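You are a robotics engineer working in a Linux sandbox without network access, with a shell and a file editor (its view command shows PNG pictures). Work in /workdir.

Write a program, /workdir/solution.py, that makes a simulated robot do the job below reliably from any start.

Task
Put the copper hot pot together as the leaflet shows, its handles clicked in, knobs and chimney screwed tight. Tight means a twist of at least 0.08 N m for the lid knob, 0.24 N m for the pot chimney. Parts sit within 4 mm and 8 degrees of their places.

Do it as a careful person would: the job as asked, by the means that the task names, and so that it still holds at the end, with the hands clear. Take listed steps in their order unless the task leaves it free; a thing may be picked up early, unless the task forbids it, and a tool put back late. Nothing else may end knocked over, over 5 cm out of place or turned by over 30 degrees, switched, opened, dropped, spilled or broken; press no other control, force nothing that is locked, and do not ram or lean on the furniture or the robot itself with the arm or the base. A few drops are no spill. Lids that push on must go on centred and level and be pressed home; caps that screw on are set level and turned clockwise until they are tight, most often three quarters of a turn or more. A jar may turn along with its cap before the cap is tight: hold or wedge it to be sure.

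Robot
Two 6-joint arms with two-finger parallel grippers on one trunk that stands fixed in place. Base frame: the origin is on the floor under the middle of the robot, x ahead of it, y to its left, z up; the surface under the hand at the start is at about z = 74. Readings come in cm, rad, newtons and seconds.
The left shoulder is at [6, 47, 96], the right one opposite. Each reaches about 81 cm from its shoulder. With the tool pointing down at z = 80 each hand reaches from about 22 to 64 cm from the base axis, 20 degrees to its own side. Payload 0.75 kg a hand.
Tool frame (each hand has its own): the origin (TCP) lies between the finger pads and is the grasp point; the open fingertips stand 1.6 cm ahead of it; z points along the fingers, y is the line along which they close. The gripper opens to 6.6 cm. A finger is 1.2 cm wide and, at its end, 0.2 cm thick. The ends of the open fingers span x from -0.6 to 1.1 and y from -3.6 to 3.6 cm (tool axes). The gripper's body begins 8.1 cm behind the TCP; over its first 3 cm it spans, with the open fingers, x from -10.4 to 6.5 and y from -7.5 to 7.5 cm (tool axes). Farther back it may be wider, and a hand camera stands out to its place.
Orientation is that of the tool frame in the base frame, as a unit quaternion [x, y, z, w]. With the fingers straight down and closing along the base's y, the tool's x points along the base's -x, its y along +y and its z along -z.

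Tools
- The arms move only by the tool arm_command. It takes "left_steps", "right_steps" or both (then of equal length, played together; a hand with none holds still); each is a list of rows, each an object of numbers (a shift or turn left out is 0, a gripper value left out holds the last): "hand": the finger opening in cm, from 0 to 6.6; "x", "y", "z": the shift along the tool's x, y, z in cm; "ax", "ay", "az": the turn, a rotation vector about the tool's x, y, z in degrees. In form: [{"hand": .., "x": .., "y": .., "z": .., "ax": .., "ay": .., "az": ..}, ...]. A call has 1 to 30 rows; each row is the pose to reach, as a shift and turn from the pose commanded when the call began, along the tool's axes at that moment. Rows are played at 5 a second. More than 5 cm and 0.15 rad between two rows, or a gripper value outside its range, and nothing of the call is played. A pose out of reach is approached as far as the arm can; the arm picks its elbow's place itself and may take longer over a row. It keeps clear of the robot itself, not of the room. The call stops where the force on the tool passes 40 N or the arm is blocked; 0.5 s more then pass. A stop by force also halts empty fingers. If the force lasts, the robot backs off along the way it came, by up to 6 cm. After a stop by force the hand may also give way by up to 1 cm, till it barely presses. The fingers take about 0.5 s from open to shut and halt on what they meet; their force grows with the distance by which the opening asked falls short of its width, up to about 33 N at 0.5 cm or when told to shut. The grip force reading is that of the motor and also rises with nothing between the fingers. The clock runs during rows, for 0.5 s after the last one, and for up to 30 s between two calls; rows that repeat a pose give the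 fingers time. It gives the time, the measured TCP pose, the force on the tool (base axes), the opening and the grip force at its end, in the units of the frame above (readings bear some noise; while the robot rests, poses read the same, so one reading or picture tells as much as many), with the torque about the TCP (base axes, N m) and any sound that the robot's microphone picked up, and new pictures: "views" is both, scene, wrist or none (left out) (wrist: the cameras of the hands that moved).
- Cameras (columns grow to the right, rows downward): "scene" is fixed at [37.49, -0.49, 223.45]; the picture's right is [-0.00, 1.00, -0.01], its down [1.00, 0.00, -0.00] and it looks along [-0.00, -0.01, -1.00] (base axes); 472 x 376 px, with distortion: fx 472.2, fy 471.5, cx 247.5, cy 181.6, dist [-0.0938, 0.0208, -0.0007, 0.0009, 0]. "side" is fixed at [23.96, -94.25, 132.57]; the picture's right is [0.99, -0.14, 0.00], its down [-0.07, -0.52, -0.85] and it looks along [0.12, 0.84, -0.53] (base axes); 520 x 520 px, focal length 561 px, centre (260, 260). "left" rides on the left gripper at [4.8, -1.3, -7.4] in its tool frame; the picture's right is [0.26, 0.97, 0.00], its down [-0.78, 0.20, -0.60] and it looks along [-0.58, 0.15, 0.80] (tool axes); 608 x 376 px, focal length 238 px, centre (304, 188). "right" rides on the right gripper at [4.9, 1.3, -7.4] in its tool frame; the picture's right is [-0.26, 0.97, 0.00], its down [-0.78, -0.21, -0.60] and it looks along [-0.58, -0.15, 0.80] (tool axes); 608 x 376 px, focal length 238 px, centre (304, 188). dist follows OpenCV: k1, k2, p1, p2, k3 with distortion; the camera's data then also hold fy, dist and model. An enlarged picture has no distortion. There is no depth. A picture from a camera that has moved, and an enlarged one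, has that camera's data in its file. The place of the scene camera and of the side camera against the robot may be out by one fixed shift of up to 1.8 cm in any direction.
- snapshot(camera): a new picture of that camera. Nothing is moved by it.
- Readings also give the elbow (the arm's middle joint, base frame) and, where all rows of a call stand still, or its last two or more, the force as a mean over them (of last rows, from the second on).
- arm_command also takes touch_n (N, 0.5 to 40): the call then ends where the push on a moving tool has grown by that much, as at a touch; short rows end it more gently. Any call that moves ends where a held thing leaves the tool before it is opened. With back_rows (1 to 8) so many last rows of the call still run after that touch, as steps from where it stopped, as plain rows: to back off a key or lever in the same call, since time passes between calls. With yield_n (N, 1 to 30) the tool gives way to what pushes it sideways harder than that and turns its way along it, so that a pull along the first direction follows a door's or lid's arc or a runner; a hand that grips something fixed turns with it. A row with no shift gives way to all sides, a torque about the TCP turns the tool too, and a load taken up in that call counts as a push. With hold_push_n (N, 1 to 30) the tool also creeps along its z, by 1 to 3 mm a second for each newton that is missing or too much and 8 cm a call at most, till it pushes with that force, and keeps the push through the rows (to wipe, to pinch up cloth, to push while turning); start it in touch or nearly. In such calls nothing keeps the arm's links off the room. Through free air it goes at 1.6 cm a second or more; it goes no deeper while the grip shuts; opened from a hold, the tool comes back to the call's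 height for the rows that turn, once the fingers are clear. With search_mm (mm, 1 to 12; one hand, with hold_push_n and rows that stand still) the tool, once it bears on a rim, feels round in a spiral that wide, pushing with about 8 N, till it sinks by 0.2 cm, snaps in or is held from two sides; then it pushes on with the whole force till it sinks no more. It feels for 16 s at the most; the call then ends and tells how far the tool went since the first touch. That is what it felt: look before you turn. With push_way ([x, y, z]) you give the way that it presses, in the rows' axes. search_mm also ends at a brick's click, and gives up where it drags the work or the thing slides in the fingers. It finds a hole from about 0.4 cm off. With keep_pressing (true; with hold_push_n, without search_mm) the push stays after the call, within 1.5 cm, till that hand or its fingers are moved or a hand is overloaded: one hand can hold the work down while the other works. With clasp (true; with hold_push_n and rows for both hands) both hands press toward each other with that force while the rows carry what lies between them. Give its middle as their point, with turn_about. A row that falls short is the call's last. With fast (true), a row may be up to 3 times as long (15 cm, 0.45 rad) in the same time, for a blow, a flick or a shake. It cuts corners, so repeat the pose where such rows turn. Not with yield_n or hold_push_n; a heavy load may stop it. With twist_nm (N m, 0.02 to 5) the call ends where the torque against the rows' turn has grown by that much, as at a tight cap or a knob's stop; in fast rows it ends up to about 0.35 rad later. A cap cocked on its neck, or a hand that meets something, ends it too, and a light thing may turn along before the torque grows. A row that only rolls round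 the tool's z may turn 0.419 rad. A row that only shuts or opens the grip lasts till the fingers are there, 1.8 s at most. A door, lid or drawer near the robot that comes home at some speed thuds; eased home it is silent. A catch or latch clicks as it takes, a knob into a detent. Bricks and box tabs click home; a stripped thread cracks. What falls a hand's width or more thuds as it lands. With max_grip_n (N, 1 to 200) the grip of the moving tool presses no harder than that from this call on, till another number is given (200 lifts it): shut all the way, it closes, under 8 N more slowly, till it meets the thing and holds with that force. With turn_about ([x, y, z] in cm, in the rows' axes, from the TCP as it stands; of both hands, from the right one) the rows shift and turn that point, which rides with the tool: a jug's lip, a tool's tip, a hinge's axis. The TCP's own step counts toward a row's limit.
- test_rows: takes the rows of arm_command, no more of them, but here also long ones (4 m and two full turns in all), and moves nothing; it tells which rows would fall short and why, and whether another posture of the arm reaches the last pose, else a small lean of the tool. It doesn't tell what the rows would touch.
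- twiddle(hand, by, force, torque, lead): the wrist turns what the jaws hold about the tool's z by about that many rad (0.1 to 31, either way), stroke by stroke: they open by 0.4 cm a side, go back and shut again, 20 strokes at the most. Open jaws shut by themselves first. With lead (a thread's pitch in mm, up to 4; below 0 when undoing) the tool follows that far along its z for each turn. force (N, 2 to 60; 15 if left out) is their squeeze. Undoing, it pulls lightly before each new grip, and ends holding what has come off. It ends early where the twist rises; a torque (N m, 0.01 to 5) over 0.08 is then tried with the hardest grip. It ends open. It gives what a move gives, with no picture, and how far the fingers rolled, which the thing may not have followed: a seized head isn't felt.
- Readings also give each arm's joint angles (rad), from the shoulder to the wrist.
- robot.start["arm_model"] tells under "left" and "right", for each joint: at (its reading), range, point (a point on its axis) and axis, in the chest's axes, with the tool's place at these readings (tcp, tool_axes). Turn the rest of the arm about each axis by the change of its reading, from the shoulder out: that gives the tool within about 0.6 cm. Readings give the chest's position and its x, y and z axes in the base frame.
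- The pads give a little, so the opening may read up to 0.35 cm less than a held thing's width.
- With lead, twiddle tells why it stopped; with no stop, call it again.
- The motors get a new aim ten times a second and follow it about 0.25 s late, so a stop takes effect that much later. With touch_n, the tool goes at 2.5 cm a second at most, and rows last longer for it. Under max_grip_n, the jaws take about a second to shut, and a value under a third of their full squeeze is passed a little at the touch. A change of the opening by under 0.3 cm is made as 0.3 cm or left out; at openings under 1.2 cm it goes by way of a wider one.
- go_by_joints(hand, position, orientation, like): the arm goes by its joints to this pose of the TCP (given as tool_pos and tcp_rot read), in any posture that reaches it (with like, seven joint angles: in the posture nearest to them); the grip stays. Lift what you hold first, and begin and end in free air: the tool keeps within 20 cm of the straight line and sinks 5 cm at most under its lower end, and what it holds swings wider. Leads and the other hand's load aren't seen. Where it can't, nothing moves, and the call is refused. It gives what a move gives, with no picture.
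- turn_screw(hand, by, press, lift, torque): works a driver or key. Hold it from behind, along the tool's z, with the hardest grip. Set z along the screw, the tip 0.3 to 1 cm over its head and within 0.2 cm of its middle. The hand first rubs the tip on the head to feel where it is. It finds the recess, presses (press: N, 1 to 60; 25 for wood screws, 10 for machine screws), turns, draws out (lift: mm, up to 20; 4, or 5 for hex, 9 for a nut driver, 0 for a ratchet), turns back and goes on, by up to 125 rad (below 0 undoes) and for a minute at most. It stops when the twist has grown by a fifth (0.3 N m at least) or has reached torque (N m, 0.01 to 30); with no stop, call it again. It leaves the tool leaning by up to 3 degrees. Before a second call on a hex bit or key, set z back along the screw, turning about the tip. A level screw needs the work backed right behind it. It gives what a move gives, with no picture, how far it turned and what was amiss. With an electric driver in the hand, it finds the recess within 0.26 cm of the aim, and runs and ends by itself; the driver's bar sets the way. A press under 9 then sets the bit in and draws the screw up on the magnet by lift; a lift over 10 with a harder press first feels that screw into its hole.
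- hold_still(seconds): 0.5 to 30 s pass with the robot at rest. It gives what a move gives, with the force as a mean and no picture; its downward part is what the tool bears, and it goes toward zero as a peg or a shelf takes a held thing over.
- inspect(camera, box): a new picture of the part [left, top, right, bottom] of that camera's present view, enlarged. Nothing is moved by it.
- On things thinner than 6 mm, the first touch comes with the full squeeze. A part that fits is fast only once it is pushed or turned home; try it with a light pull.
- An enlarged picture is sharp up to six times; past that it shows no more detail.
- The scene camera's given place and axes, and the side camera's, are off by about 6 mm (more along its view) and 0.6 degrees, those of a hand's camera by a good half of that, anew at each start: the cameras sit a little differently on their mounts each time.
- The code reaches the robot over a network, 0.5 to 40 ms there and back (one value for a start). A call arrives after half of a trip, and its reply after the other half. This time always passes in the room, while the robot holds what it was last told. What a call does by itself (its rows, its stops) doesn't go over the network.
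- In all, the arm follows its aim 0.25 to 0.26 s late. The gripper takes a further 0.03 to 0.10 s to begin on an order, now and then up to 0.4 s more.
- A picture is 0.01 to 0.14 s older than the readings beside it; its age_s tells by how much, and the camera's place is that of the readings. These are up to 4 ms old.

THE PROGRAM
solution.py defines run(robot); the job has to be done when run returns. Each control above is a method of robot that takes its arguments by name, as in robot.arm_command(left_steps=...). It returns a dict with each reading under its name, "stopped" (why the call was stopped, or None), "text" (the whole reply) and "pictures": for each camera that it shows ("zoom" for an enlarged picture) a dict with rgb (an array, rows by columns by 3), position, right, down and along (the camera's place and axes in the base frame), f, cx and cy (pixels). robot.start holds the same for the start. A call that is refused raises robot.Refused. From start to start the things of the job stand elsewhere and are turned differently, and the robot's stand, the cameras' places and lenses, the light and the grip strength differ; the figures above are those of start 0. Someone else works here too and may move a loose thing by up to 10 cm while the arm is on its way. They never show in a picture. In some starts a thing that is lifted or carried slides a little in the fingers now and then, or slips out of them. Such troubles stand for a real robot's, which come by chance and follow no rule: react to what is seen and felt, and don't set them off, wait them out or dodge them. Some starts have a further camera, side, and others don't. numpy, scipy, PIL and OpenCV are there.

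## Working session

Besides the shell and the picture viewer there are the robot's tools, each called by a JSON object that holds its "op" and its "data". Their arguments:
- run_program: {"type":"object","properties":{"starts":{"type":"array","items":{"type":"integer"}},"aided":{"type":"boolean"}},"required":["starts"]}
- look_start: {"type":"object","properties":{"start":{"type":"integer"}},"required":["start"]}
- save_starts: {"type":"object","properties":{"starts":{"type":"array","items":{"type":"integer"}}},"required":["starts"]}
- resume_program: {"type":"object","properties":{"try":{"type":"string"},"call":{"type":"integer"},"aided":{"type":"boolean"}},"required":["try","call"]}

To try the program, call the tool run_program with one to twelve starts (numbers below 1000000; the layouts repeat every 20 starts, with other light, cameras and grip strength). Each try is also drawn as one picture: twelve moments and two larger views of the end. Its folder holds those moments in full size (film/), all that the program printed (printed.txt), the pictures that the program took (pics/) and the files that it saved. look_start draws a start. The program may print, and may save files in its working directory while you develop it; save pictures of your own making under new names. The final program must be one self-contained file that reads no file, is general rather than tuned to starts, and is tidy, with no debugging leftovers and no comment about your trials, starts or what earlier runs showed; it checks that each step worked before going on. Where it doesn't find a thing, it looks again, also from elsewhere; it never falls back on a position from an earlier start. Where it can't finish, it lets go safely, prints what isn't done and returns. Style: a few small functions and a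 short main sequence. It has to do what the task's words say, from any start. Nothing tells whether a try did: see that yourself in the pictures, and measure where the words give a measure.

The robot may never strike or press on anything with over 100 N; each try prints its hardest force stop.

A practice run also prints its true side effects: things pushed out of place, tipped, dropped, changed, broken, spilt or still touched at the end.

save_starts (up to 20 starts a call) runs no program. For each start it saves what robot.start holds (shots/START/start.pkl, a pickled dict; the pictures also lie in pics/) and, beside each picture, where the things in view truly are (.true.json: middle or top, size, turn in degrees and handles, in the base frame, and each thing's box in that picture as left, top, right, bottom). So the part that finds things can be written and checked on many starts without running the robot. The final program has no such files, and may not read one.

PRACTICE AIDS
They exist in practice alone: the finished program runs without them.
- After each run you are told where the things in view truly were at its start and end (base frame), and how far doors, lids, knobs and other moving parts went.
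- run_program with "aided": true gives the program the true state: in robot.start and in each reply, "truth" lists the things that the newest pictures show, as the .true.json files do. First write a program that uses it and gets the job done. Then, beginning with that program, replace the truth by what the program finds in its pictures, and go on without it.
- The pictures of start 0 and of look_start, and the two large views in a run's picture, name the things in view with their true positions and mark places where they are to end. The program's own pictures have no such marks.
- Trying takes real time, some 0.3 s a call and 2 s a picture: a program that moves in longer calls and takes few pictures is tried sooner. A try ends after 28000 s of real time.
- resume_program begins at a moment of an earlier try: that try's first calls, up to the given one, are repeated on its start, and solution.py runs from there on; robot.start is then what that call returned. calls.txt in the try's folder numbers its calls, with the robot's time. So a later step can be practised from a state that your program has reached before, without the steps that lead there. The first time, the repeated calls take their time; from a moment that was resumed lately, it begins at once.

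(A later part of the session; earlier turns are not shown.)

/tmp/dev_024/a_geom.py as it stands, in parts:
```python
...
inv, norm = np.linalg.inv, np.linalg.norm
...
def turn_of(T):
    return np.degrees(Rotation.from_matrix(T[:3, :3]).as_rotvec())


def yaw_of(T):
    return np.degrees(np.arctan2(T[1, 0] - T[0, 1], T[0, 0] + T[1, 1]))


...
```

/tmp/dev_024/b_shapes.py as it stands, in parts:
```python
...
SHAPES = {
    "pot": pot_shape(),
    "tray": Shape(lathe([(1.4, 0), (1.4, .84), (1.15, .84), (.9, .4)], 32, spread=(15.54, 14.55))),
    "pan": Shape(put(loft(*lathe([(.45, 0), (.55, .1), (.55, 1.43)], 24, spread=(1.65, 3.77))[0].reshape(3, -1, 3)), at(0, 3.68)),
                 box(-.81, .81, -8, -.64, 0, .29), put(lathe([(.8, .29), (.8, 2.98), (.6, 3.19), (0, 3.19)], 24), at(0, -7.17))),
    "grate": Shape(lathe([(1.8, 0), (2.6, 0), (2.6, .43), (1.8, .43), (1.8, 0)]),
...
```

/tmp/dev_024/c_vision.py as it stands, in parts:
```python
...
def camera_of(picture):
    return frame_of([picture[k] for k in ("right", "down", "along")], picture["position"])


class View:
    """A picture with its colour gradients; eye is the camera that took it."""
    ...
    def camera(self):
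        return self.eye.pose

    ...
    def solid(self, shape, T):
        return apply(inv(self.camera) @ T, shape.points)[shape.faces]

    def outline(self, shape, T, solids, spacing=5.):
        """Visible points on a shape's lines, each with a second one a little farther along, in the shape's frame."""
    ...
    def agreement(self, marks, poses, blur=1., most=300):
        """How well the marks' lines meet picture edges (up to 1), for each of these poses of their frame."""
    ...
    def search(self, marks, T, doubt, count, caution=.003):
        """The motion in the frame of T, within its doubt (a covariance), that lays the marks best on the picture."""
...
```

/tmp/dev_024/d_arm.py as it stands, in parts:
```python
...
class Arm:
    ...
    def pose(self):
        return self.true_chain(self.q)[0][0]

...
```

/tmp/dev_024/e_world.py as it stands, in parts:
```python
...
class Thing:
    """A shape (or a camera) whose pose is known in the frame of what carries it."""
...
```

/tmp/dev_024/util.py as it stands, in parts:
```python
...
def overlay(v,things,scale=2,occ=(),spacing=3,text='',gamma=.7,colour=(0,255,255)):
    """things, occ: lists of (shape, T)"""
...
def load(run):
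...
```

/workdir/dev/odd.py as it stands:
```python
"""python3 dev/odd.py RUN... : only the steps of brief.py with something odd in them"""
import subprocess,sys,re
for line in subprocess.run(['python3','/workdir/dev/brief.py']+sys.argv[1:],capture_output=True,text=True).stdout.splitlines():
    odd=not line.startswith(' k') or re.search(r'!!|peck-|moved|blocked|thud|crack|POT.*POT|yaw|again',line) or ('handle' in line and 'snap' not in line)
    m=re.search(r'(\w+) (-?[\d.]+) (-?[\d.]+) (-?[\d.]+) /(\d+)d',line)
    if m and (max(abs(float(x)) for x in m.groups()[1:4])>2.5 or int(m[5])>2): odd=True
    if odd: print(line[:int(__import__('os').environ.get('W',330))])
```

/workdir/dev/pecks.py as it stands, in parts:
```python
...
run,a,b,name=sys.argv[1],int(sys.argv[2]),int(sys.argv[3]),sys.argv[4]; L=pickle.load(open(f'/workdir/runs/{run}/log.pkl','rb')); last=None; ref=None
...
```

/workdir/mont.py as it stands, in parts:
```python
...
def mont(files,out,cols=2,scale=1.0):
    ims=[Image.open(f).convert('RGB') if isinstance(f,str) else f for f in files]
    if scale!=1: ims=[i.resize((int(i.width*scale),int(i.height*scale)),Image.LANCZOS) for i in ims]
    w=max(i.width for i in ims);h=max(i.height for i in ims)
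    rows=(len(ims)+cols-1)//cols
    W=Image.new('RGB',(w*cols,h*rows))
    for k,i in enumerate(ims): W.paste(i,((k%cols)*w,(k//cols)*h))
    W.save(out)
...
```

View /workdir/pics/m.png

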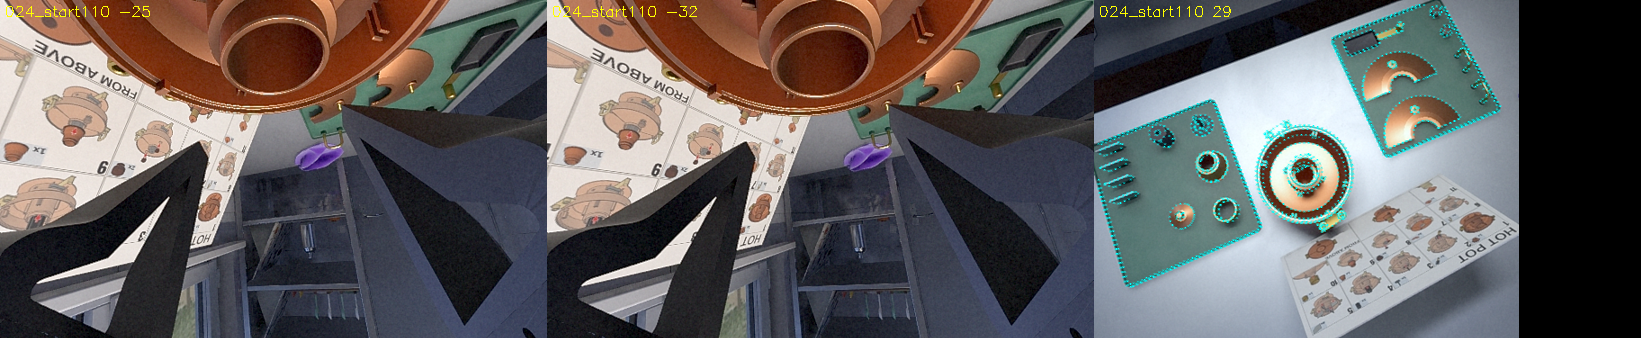

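```bash
cd /workdir
cat > /tmp/l4.py <<'E'
import sys
sys.path.insert(0,'/workdir/dev')
from util import *
L=load('024_start110')
for l in L:
    if l['tag'] in('spot','again','yaw','door'): print({k:v for k,v in l.items() if k!='name'})
ref=[l for l in L if l['tag']=='refine' and l['n']<=30][-1]; P=[T for k,T,c,g in ref['things'] if k=='pot'][0]; print(P[:3,3],yaw_of(P))
f=[l for l in L if l['tag']=='follow'][-1]; print(f['got'],f['goal'][:3,3],f['q'])
ref=[l for l in L if l['tag']=='refine' and l['side']=='right'][-1]; eye=inv(ref['arms'][1])@ref['camera']
l=[l for l in L if l['n']==32 and l['name']=='snapshot'][0]; v=View(l['reply']['pictures']['right'],Thing('camera',f['got']@eye))
mont([overlay(v,[(SHAPES['pot'],P)],1.5,spacing=4)],'/workdir/pics/m.png',1,1)
E
python3 /tmp/l4.py
```

```text
{'tag': 'yaw', 'n': 6, 'by': np.float64(8.0), 'scores': array([ 0.04, -0.17, -0.06,  0.41, -0.03, -0.05, -0.13], dtype=float32)}
{'tag': 'spot', 'n': 17, 'kind': 'pot', 'near': np.float32(0.65254885), 'count': 350}
{'tag': 'door', 'n': 17, 'score': np.float32(0.253389)}
{'tag': 'spot', 'n': 20, 'kind': 'pot', 'near': np.float32(0.018938946), 'count': 249}
{'tag': 'again', 'n': 22, 'kind': 'pot', 'score': np.float32(0.51051086), 'by': array([-5.45,  6.86]), 'yaw': np.float64(171.70421094047973)}
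{'tag': 'yaw', 'n': 22, 'by': np.float64(-1.970491666311805e-16), 'scores': array([-0.15, -0.15,  0.15, -0.22, -0.14], dtype=float32)}
{'tag': 'again', 'n': 23, 'kind': 'pan', 'score': np.float32(0.7887456), 'by': array([-0.  ,  0.09]), 'yaw': np.float64(0.163250061602203)}
{'tag': 'spot', 'n': 25, 'kind': 'pot', 'near': np.float32(0.07250893), 'count': 270}
{'tag': 'again', 'n': 29, 'kind': 'pot', 'score': np.float32(0.53124845), 'by': array([-0.07, -0.07]), 'yaw': np.float64(171.20581245953244)}
{'tag': 'yaw', 'n': 29, 'by': np.float64(-1.0853536728548609e-15), 'scores': array([-0.21, -0.26,  0.1 , -0.19, -0.17], dtype=float32)}
{'tag': 'again', 'n': 30, 'kind': 'pan', 'score': np.float32(0.7825885), 'by': array([-0.02,  0.02]), 'yaw': np.float64(-0.7084024378712528)}
{'tag': 'spot', 'n': 32, 'kind': 'pot', 'near': np.float32(0.09088071), 'count': 264}
[59.23 -3.57 74.  ] -171.17332192106278
[[-0.1  -0.99  0.05 58.87]
 [-0.79  0.11  0.6  -6.84]
 [-0.6   0.02 -0.8  92.09]
 [ 0.    0.    0.    1.  ]] [58.91 -6.57 92.94] [ 0.51  1.1   0.34  0.51  1.38 -1.06]
```

View /workdir/pics/m.png

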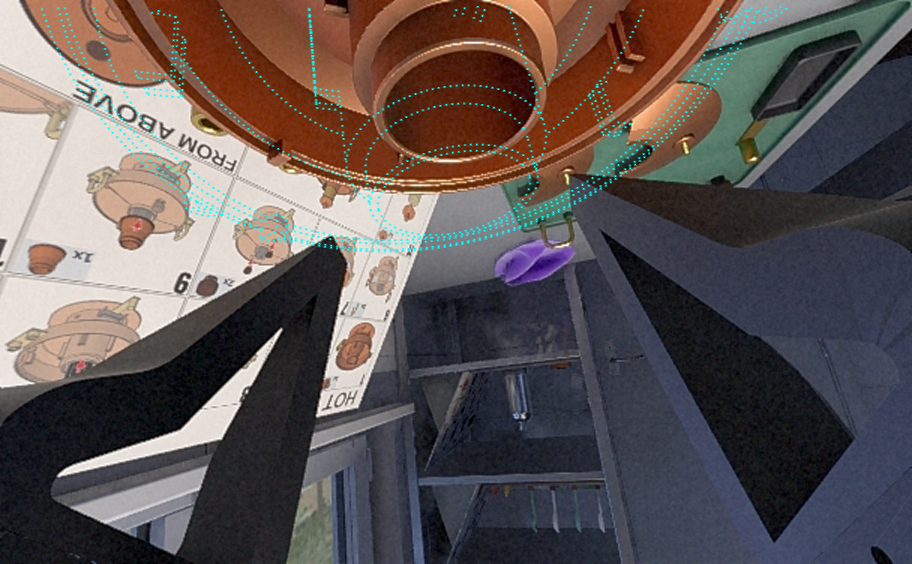

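```bash
cd /workdir; cat >> /tmp/l4.py <<'E'
p=l['reply']['pictures']['right']; print('cam read',camera_of(p)[:3,3],'est',v.camera[:3,3],turn_of(inv(camera_of(p))@v.camera),p.get('age_s'))
print([ (t['name'],t['centre'],t['foot_top_z'],t['tilt']) for t in l['reply']['truth'] if 'pot' in t['name']])
m=v.outline(SHAPES['pot'],P,[v.solid(SHAPES['pot'],P)],6.)
mo=v.search(m,P,np.diag([2,2,2,2,2,2.])**2,20000); T=P@pose(mo[:3],mo[3:]); print(mo,(T-P)[:3,3],v.agreement(m,T[None]))
ref=[l for l in L if l['tag']=='refine' and l['n']<=30][-1]
mont([overlay(v,[(SHAPES[k],TT) for k,TT,c,g in ref['things'] if k!='pot']+[(SHAPES['pot'],T)],1.5,spacing=4)],'/workdir/pics/m.png',1,1)
for l in L:
    if l['name']=='arm_command' and l['n'] in(24,31): print(l['reply']['text'][:420])
E
python3 /tmp/l4.py | tail -22
```

```text
left_torque: [-0.24, 0.02, -0.02]
left_finger_gap: 6.59
left_finger_force: 0.1
left_joint angles: [1.332, -0.508, 0.0, 2.082, 0.003, 1.559, -0.209]
left_elbow: [3.8, 56.1, 125.09]
right_tool_pos: [58.32, -6.73, 91.14]
right_tcp_rot: [-0.669, 0.683, 0.199, 0.216]
right_ft_force: [3.9, 2.3, 1.6]
rig
t: 78.0
left_tool_pos: [10.84, 26.9, 105.08]
left_tcp_rot: [0.697, 0.717, -0.003, 0.003]
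left_ft_force: [1.1, -3.7, 0.7]
left_torque: [-0.13, 0.04, 0.02]
left_finger_gap: 6.59
left_finger_force: 0.1
left_joint angles: [1.333, -0.511, 0.0, 2.084, 0.002, 1.56, -0.209]
left_elbow: [3.82, 56.2, 125.08]
right_tool_pos: [58.41, -7.05, 91.46]
right_tcp_rot: [-0.667, 0.684, 0.2, 0.217]
right_ft_force: [0.9, 0.6, 1.3]
right_t
```

View /workdir/pics/m.png

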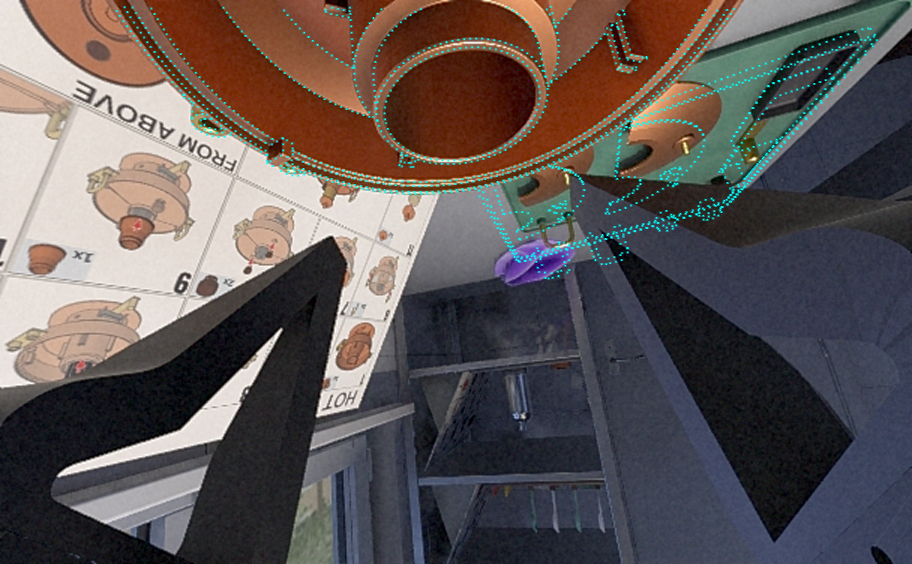

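```bash
cd /workdir; ls; ls dev; wc -l dev/*.py solution.py
```

```text
dev
mont.py
pics
runs
shots
solution.py
start0
__pycache__
a_geom.py
b.sh
b_shapes.py
brief.py
build.py
c_vision.py
cal_a.pkl
cal_b.pkl
d_arm.py
e_world.py
f_survey.py
fake.py
fitp.py
g_plan.py
h_moves.py
hooks.py
i_steps.py
l1.py
lagdata.pkl
log.py
mounts.pkl
odd.py
old
p_probe3.py
p_zoom.py
pecks.py
plot.py
see.py
sub.py
t1.py
t2.py
t3.py
t4.py
t5.py
t6.py
t7.py
tlog.py
util.py
z_main.py
z_p1.py
z_p2.py
z_res.py
   155 dev/a_geom.py
    52 dev/b_shapes.py
    26 dev/brief.py
     3 dev/build.py
   150 dev/c_vision.py
   200 dev/d_arm.py
   204 dev/e_world.py
   144 dev/f_survey.py
    57 dev/fake.py
    26 dev/fitp.py
   101 dev/g_plan.py
   205 dev/h_moves.py
    90 dev/hooks.py
   290 dev/i_steps.py
    12 dev/l1.py
    35 dev/log.py
     7 dev/odd.py
    27 dev/p_probe3.py
    12 dev/p_zoom.py
    19 dev/pecks.py
    19 dev/plot.py
    21 dev/see.py
     8 dev/sub.py
    14 dev/t1.py
    26 dev/t2.py
    35 dev/t3.py
    14 dev/t4.py
    21 dev/t5.py
    35 dev/t6.py
    23 dev/t7.py
    13 dev/tlog.py
    48 dev/util.py
    10 dev/z_main.py
    66 dev/z_p1.py
    41 dev/z_p2.py
     7 dev/z_res.py
  1601 solution.py
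  3817 total
```

```bash
cd /workdir/dev; cat a_geom.py b_shapes.py c_vision.py
```

```text
import copy
from collections import namedtuple

import cv2
import numpy as np
from scipy.linalg import block_diag
from scipy.spatial.transform import Rotation

inv, norm = np.linalg.inv, np.linalg.norm
chance = np.random.default_rng(0)


class Mishap(Exception):
    """Something did not go as expected; the step has to be looked at afresh."""


# ---------------------------------------------------------------- poses (cm, degrees)

def pose(shift=(0, 0, 0), turn=(0, 0, 0)):
    """A rigid motion, or rows of them for rows of shifts and turns."""
    shift, turn = np.broadcast_arrays(shift, turn)
    T = np.tile(np.eye(4), shift.shape[:-1] + (1, 1))
    T[..., :3, :3], T[..., :3, 3] = Rotation.from_rotvec(np.radians(turn)).as_matrix(), shift
    return T


def at(x=0., y=0., z=0., yaw=0.):
    return pose((x, y, z), (0, 0, yaw))


def upright(T, z):
    return at(*T[:2, 3], z, yaw_of(T))


def turn_of(T):
    return np.degrees(Rotation.from_matrix(T[:3, :3]).as_rotvec())


def yaw_of(T):
    return np.degrees(np.arctan2(T[1, 0] - T[0, 1], T[0, 0] + T[1, 1]))


def tilt_of(T):
    return np.degrees(np.arccos(np.clip(T[2, 2], -1, 1)))


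def wrap(angle, period=360.):
    return (angle + period / 2) % period - period / 2


def apply(T, points):
    return np.asarray(points, float) @ T[:3, :3].T + T[:3, 3]


def frame_of(axes, origin):
    return pose(origin, Rotation.from_matrix(np.array(axes).T).as_rotvec(degrees=True))


def gap_between(T, goal):
    """Shifts (cm) and turns (rad) along the world's axes that lead from poses to their goals."""
    turn = goal[..., :3, :3] @ np.swapaxes(T[..., :3, :3], -1, -2)
    return np.concatenate([goal[..., :3, 3] - T[..., :3, 3], Rotation.from_matrix(turn).as_rotvec()], -1)


def adjoint(T):
    """Takes a small motion along and about the axes of T to one along and about those of the world."""
    R = T[:3, :3]
    return np.block([[R, np.radians(np.cross(T[:3, 3], R.T).T)], [np.zeros((3, 3)), R]])


def hand_pose(place, heading=0., pitch=0.):
    """The tool pointing down, its camera looking along heading, and its fingers swung that way by pitch."""
    return at(*place, heading) @ pose(turn=(0, 180 - pitch, 0))


def lattice(*axes):
    return np.stack(np.meshgrid(*axes, indexing="ij"), -1).reshape(-1, len(axes))


def span(half, step):
    n = int(np.ceil(half / step))
    return np.arange(-n, n + 1) * step


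# ---------------------------------------------------------------- meshes

def skin(rings, closed=True):
    """Triangles between successive rings of points."""
    m, n = rings.shape[:2]
    i, j = np.mgrid[:m - 1, :n if closed else n - 1].reshape(2, -1)
    a, b = i * n + j, i * n + (j + 1) % n
    return rings.reshape(-1, 3), np.r_[np.c_[a, b, b + n], np.c_[a, b + n, a + n]]


def lathe(profile, n=40, arc=None, spread=(0, 0)):
    """Turns (radius, height) points about z; spread pulls the quarters apart to a rounded rectangle."""
    angle = np.radians(np.linspace(*arc, n) if arc else (np.arange(n) + .5) * 360 / n)
    way = np.c_[np.cos(angle), np.sin(angle)]
    rings = [np.c_[max(r, 1e-3) * way + np.sign(way) * spread, np.full(n, z)] for r, z in profile]
    return skin(np.array(rings), closed=not arc)


def loft(*outlines):
    """Closed body through convex outlines of equal length."""
    rings = np.array(outlines, float)
    ends = [1e-3 * ring + .999 * ring.mean(0) for ring in rings[[0, -1]]]
    return skin(np.array([ends[0], *rings, ends[1]]))


def plate(outline, y0, y1):
    return loft(*[[(x, y, z) for x, z in outline] for y in (y0, y1)])


def box(x0, x1, y0, y1, z0, z1):
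    return plate([(x0, z0), (x1, z0), (x1, z1), (x0, z1)], y0, y1)


def wire(path, radius, n=20):
    """Round bar along a path of (x, z) points."""
    path = np.array([(x, 0, z) for x, z in path])
    along = np.gradient(path, np.r_[0, np.cumsum(norm(np.diff(path, axis=0), axis=1))], axis=0)
    side = np.cross(along / norm(along, axis=1, keepdims=True), (0, 1, 0))
    angle = np.arange(n)[:, None] * 2 * np.pi / n
    return loft(*(path[:, None] + radius * (side[:, None] * np.cos(angle) + np.sin(angle) * (0, 1, 0))))


def put(piece, T):
    return apply(T, piece[0]), piece[1]


class Shape:
    """A mesh with its edges; those that are creases or outlines show in pictures."""

    def __init__(self, *pieces):
        first = np.cumsum([0] + [len(v) for v, _ in pieces])
        self.points = np.vstack([v for v, _ in pieces])
        self.faces = np.vstack([f + k for (_, f), k in zip(pieces, first)])
        a, b, c = self.points[self.faces.T]
        normal = np.cross(b - a, c - a)
        normal /= norm(normal, axis=1, keepdims=True) + 1e-15
        sides = np.sort(self.faces[:, [0, 1, 1, 2, 2, 0]].reshape(-1, 2), axis=1)
        self.edges, one = np.unique(sides, axis=0, return_index=True)
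        other = len(sides) - 1 - np.unique(sides[::-1], axis=0, return_index=True)[1]
        self.normals = normal[one // 3], normal[other // 3]
        self.crease = (one == other) | ((self.normals[0] * self.normals[1]).sum(1) < .93)
        a, b = self.points[self.edges.T]
        cloud = np.vstack([a + share * (b - a) for share in np.linspace(0, 1, 9)])
        self.cloud = cloud[np.unique(np.round(cloud / .8), axis=0, return_index=True)[1]]
        self.middle = (self.points.min(0) + self.points.max(0)) / 2
        self.radius = norm(self.points - self.middle, axis=1).max()

    def lines(self, eye):
        sight = self.points[self.edges[:, 0]] - eye
        one, other = [(n * sight).sum(1) for n in self.normals]
        return self.edges[self.crease | (one * other < 0)]


# ---------------------------------------------------------------- the kit (each shape stands on z = 0)

def pot_shape():
    """The handles lie along x; the door faces -y."""
    pieces = [lathe([(0, 0), (7.98, 0), (7.98, .4), (7.78, .6), (0, .6)], 64),
              lathe([(5.38, .6), (5.38, 2.95)], arc=(-58, 238)),
              lathe([(5.38, 2.95), (5.38, 5.05), (7.58, 5.56), (9.64, 7.46), (9.94, 11.15), (10.35, 11.15),
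                     (10.35, 11.9), (10.09, 11.9), (10.09, 11.48), (9.59, 11.48), (9.19, 7.5), (7.65, 5.95),
                     (3.68, 5.95), (3.68, 13.03), (3.03, 13.03), (3.03, 14.5), (2.76, 14.5), (2.76, 8.38),
                     (2.14, 8.38), (2.14, 8.1)], 64)]
    socket = lathe([(.8, 9.6), (.8, 10.96), (.5, 10.96), (.38, 10.85), (.38, 9.6)], 24)
    for s in (1, -1):
        pieces += [box(s * 2.32, s * 2.57, -5.95, 3.6, .6, 1.1), box(s * 9.8, s * 12.25, -3.09, 3.09, 9.17, 9.6),
                   box(s * 9.14, s * 10.3, -.27, .27, 11.48, 12.38), *[put(socket, at(s * 11.43, y)) for y in (2.2, -2.2)]]
        ribs = box(3.6, 4.5, s * .19, s * .43, 5.95, 10.4), box(8.6, 9.5, s * .19, s * .43, 8, 10.47)
        pieces += [put(rib, at(yaw=yaw)) for rib in ribs for yaw in (45, 135, 225, 315)]
    return Shape(*pieces)


def finger_pieces(gap):
    """Blades and knuckles of the two fingers, in the tool's frame."""
    def slab(*levels):
        return loft(*[[(a, .168 - .101 * z, z), (b, .168 - .101 * z, z), (b, y, z), (a, y, z)] for a, b, y, z in levels])

    pieces = [slab((-.13, .85, .16, 1.6), (-2.47, 2.11, 3.03, -4.8)), slab((-2.47, 2.11, 3.03, -4.8), (-2, 2.3, 3, -7.4)),
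              put(lathe([(0, .7), (1, .7), (1, 2.7), (0, 2.7)], 24), pose((1.82, 0, -5.03), (-90, 0, 0)))]
    return [((v + (0, gap / 2, 0)) * (1, s, 1), f) for v, f in pieces for s in (1, -1)]


BEND = [(2.2, 0), (2.2, 1)] + [(.93 + 1.27 * np.cos(a), 3.98 + 1.27 * np.sin(a)) for a in np.linspace(0, np.pi / 2, 7)]
SHAPES = {
    "pot": pot_shape(),
    "tray": Shape(lathe([(1.4, 0), (1.4, .84), (1.15, .84), (.9, .4)], 32, spread=(15.54, 14.55))),
    "pan": Shape(put(loft(*lathe([(.45, 0), (.55, .1), (.55, 1.43)], 24, spread=(1.65, 3.77))[0].reshape(3, -1, 3)), at(0, 3.68)),
                 box(-.81, .81, -8, -.64, 0, .29), put(lathe([(.8, .29), (.8, 2.98), (.6, 3.19), (0, 3.19)], 24), at(0, -7.17))),
    "grate": Shape(lathe([(1.8, 0), (2.6, 0), (2.6, .43), (1.8, .43), (1.8, 0)]),
                   lathe([(.48, .43), (.48, 8.04), (.33, 8.19), (0, 8.19)], 24),
                   *[put(box(-1.82, 1.82, -.3, .3, 0, .43), at(yaw=yaw)) for yaw in (0, 60, 120)]),
    "charcoal": Shape(lathe([(0, 0), (2.05, 0), (2.05, 7.5), (0, 7.5)], 6), lathe([(.58, 7.5), (.58, 7.51)], 24)),
    "divider": Shape(plate([(-2.7, 0), (.7, 0), (2.7, 1.95), (2.7, 5.1), (-2.7, 5.1)], -.13, .13)),
    "handle": Shape(wire(BEND + [(-x, z) for x, z in BEND[::-1]], .39)),
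    "lid": Shape(lathe([(9.96, 0), (9.96, .2), (5.53, 1.26), (3.9, 1.63), (3.21, 1.6), (3.21, 1.4), (9.96, 0)], arc=(-177.7, -2.3))),
    "stud": Shape(lathe([(1.08, .8), (1.08, 1.41), (.99, 1.5), (.29, 1.5), (.29, 2.87), (.19, 2.98), (0, 2.98)], 32)),
    "knob": Shape(lathe([(0, 0), (.98, 0), (.98, 1.05), (1.38, 1.45), (1.38, 2.22), (.9, 2.58), (0, 2.58)], 32)),
    "chimney": Shape(lathe([(3.2, 0), (3.68, 0), (3.68, .36), (3.45, .36), (3.43, 1.5), (2.53, 4.9), (2.53, 6.33),
                            (2.08, 6.33), (2.08, 7.35), (1.85, 7.35), (1.85, 5), (3.2, 1.5), (3.2, 0)])),
    "pipe": Shape(lathe([(2.28, 0), (2.53, 0), (2.53, 4.98), (2.28, 4.98), (2.28, 0)])),
    "cap": Shape(lathe([(0, 0), (2.03, 0), (2.03, .75), (2.78, .75), (2.78, .88), (1.19, 1.4), (.55, 1.47), (.55, 2),
                        (.88, 2.18), (.88, 3.17), (.59, 3.38), (0, 3.38)])),
}


# ---------------------------------------------------------------- pictures

def camera_of(picture):
    return frame_of([picture[k] for k in ("right", "down", "along")], picture["position"])


class View:
    """A picture with its colour gradients; eye is the camera that took it."""

    def __init__(self, picture, eye):
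        self.rgb, self.eye = np.ascontiguousarray(picture["rgb"], np.uint8), eye
        self.f, self.centre = picture["f"], np.array([picture["cx"], picture["cy"]]) - .5
        self.size = np.array(self.rgb.shape[1::-1])
        if "dist" in picture:
            lens = [np.array([[self.f, 0, self.centre[0]], [0, fy, self.centre[1]], [0, 0, 1]])
                    for fy in (picture["fy"], self.f)]
            self.rgb = cv2.undistort(self.rgb, lens[0], np.array(picture["dist"], float), None, lens[1])
        self.light = cv2.GaussianBlur(np.log(self.rgb.astype(np.float32) + 25), (0, 0), 1.)
        self.dx, self.dy = [cv2.Sobel(self.light, cv2.CV_32F, *d, scale=1 / 8) for d in ((1, 0), (0, 1))]
        self.grain, self.fields = max(float(np.median(norm(self.dx, axis=2))), .002), {}

    @property
    def camera(self):
        return self.eye.pose

    def pixels(self, local):
        return self.f * local[..., :2] / np.maximum(local[..., 2:], .1) + self.centre.astype(local.dtype)

    def project(self, points):
        return self.pixels(apply(inv(self.camera), points))

    def hidden(self, local, solids):
        """Which points (camera frame) lie behind a face of the solids."""
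        uv, covered = self.pixels(local).astype(np.float32), np.zeros(len(local), bool)
        for corners in solids if len(local) else ():
            corners = corners[(corners[..., 2].min(1) > .3) & (corners[..., 2].min(1) < local[:, 2].max())]
            flat = self.pixels(corners)
            low, high = flat.min(1).astype(np.float32), flat.max(1).astype(np.float32)
            near = np.flatnonzero(((low < uv.max(0)) & (high > uv.min(0))).all(1))
            left = np.flatnonzero(~covered)
            u, v = uv[left, :1], uv[left, 1:]
            i, k = np.nonzero((u > low[near, 0]) & (u < high[near, 0]) & (v > low[near, 1]) & (v < high[near, 1]))
            i, k = left[i], near[k]
            d = flat[k] - uv[i, None]
            share = d[:, [1, 2, 0], 0] * d[:, [2, 0, 1], 1] - d[:, [1, 2, 0], 1] * d[:, [2, 0, 1], 0]
            share /= share.sum(1, keepdims=True) + 1e-12
            nearness = (share / corners[k, :, 2]).sum(1)
            covered[i[(share > 1e-6).all(1) & (nearness * (local[i, 2] - .06) > 1)]] = True
        return covered

    def solid(self, shape, T):
        return apply(inv(self.camera) @ T, shape.points)[shape.faces]

    def outline(self, shape, T, solids, spacing=5.):
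        """Visible points on a shape's lines, each with a second one a little farther along, in the shape's frame."""
        seen = inv(self.camera) @ T
        lines = shape.points[shape.lines(inv(seen)[:3, 3])]
        lines = lines[apply(seen, lines)[..., 2].min(1) > 1]
        length = np.minimum(norm(np.diff(self.pixels(apply(seen, lines)), axis=1)[:, 0], axis=1), 1000)
        total = np.r_[0, np.cumsum(length)]
        places = np.arange(spacing / 2, total[-1], spacing)
        k = np.searchsorted(total, places) - 1
        along = lines[k, 1] - lines[k, 0]
        points = lines[k, 0] + along * ((places - total[k]) / length[k])[:, None]
        marks = np.stack([points, points + .05 * along / norm(along, axis=1, keepdims=True)], 1)
        uv = self.pixels(apply(seen, points))
        marks = marks[((uv > 4) & (uv < self.size - 5)).all(1)]
        return marks[~self.hidden(apply(seen, marks[:, 0]), solids)]

    def trace(self, marks):
        """The pixels of marks (camera frame), and the normals of their lines there."""
        uv = self.pixels(marks)
        along = uv[..., 1, :] - uv[..., 0, :]
        normal = np.stack([-along[..., 1], along[..., 0]], -1)
        return uv[..., 0, :], normal / (np.hypot(normal[..., :1], normal[..., 1:]) + 1e-9)

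    def edges_across(self, uv, normal, reach):
        """The clearest picture edges along each normal: their offsets and their strengths (0 to 1)."""
        steps = np.arange(-reach - 1, reach + 2)
        along = normal[:, ::-1] * (1, -1)
        gx = gy = 0
        for side in (-2, 0, 2):
            grid = ((uv + side * along)[:, None] + steps[:, None] * normal[:, None]).astype(np.float32)
            gx = gx + cv2.remap(self.dx, grid, None, cv2.INTER_LINEAR) / 3
            gy = gy + cv2.remap(self.dy, grid, None, cv2.INTER_LINEAR) / 3
        across, aslant = [norm(gx * w[:, :1, None] + gy * w[:, 1:, None], axis=2) for w in (normal, along)]
        before, here, after = across[:, :-2], across[:, 1:-1], across[:, 2:]
        height = np.where((here > before) & (here >= after), np.maximum(here - 2 * aslant[:, 1:-1], 0), 0)
        offset = steps[1:-1] + np.clip((after - before) / (2 * np.maximum(2 * here - before - after, 1e-9)), -.5, .5)
        best = np.argsort(-height, axis=1)[:, :2 + reach // 2]
        height = np.take_along_axis(height, best, 1) / self.grain
        return np.take_along_axis(offset, best, 1), height ** 2 / (height ** 2 + 9) * (height / (height + 6)) ** .5

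    def field(self, blur):
        """The way that the picture's edges run near each pixel, as the cosine and sine of twice its angle."""
        if blur not in self.fields:
            xx, yy, xy = (self.dx ** 2).sum(2), (self.dy ** 2).sum(2), (self.dx * self.dy).sum(2)
            field = np.dstack([xx - yy, 2 * xy]) / (xx + yy + (4 * self.grain) ** 2)[..., None]
            field = cv2.GaussianBlur(field, (0, 0), blur) * max(1., .7 * blur)
            field /= np.maximum(1, norm(field, axis=2, keepdims=True))
            self.fields[blur] = np.pad(field, ((1, 1), (1, 1), (0, 0)))
        return self.fields[blur]

    def agreement(self, marks, poses, blur=1., most=300):
        """How well the marks' lines meet picture edges (up to 1), for each of these poses of their frame."""
        if len(marks) < 6:
            return np.zeros(len(poses))
        marks, scores = marks[::len(marks) // most + 1].reshape(-1, 3).astype(np.float32), []
        seen = (inv(self.camera) @ poses).astype(np.float32)
        for batch in np.array_split(seen, len(seen) * len(marks) // 100000 + 1):
            local = marks @ batch[:, :3, :3].transpose(0, 2, 1) + batch[:, None, :3, 3]
            uv, normal = self.trace(local.reshape(len(batch), -1, 2, 3))
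            u, v = [np.clip(uv[..., k] + 1.5, 0, self.size[k] + 1).astype(int) for k in (0, 1)]
            field, nx, ny = self.field(blur)[v, u], normal[..., 0], normal[..., 1]
            scores.append((field[..., 0] * (nx * nx - ny * ny) + 2 * field[..., 1] * nx * ny).mean(1))
        return np.concatenate(scores)

    def search(self, marks, T, doubt, count, caution=.003):
        """The motion in the frame of T, within its doubt (a covariance), that lays the marks best on the picture."""
        root, best = np.linalg.cholesky(doubt), np.zeros((1, 6))
        for share, blur in ((1.2, 5.), (.4, 3.), (.2, 2.), (.08, 1.)):
            tries = np.r_[best, best[chance.integers(len(best), size=count)] + share * chance.normal(size=(count, 6))]
            steps = tries @ root.T
            cost = (caution * tries ** 2 + .1 * np.maximum(abs(tries) - 3, 0)).sum(1)
            score = self.agreement(marks, T @ pose(steps[:, :3], steps[:, 3:]), blur) - cost
            best = tries[np.argsort(-score)[:count // 50]]
        return root @ best[0]

    def evidence(self, marks, T, reach):
        """For each mark: how it moves across its line with a motion in the frame of T, and the edges near it."""
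        seen = inv(self.camera) @ T
        local = apply(seen, marks)
        uv, normal = self.trace(local)
        depth = np.maximum(local[:, 0, 2:], .5)
        pull = np.c_[normal, -(normal * local[:, 0, :2]).sum(1, keepdims=True) / depth] * self.f / depth @ seen[:3, :3]
        return np.c_[pull, np.radians(np.cross(marks[:, 0], pull))], *self.edges_across(uv, normal, reach)


def settle(J, offsets, strength, known, guess, widths):
    """Least squares in which each point takes the edges near it, more and more narrowly."""
    x = np.zeros(J.shape[1])
    for width in widths:
        liking = strength * np.exp(-.5 * ((offsets - (J @ x)[:, None]) / width) ** 2)
        total = liking.sum(1) + 1e-9
        weight = total / (total + .25) / (4 * width) ** 2
        information = J.T @ (J * weight[:, None]) + known
        x = np.linalg.solve(information, J.T @ (weight * (liking * offsets).sum(1) / total) + known @ guess)
    return x, information
```

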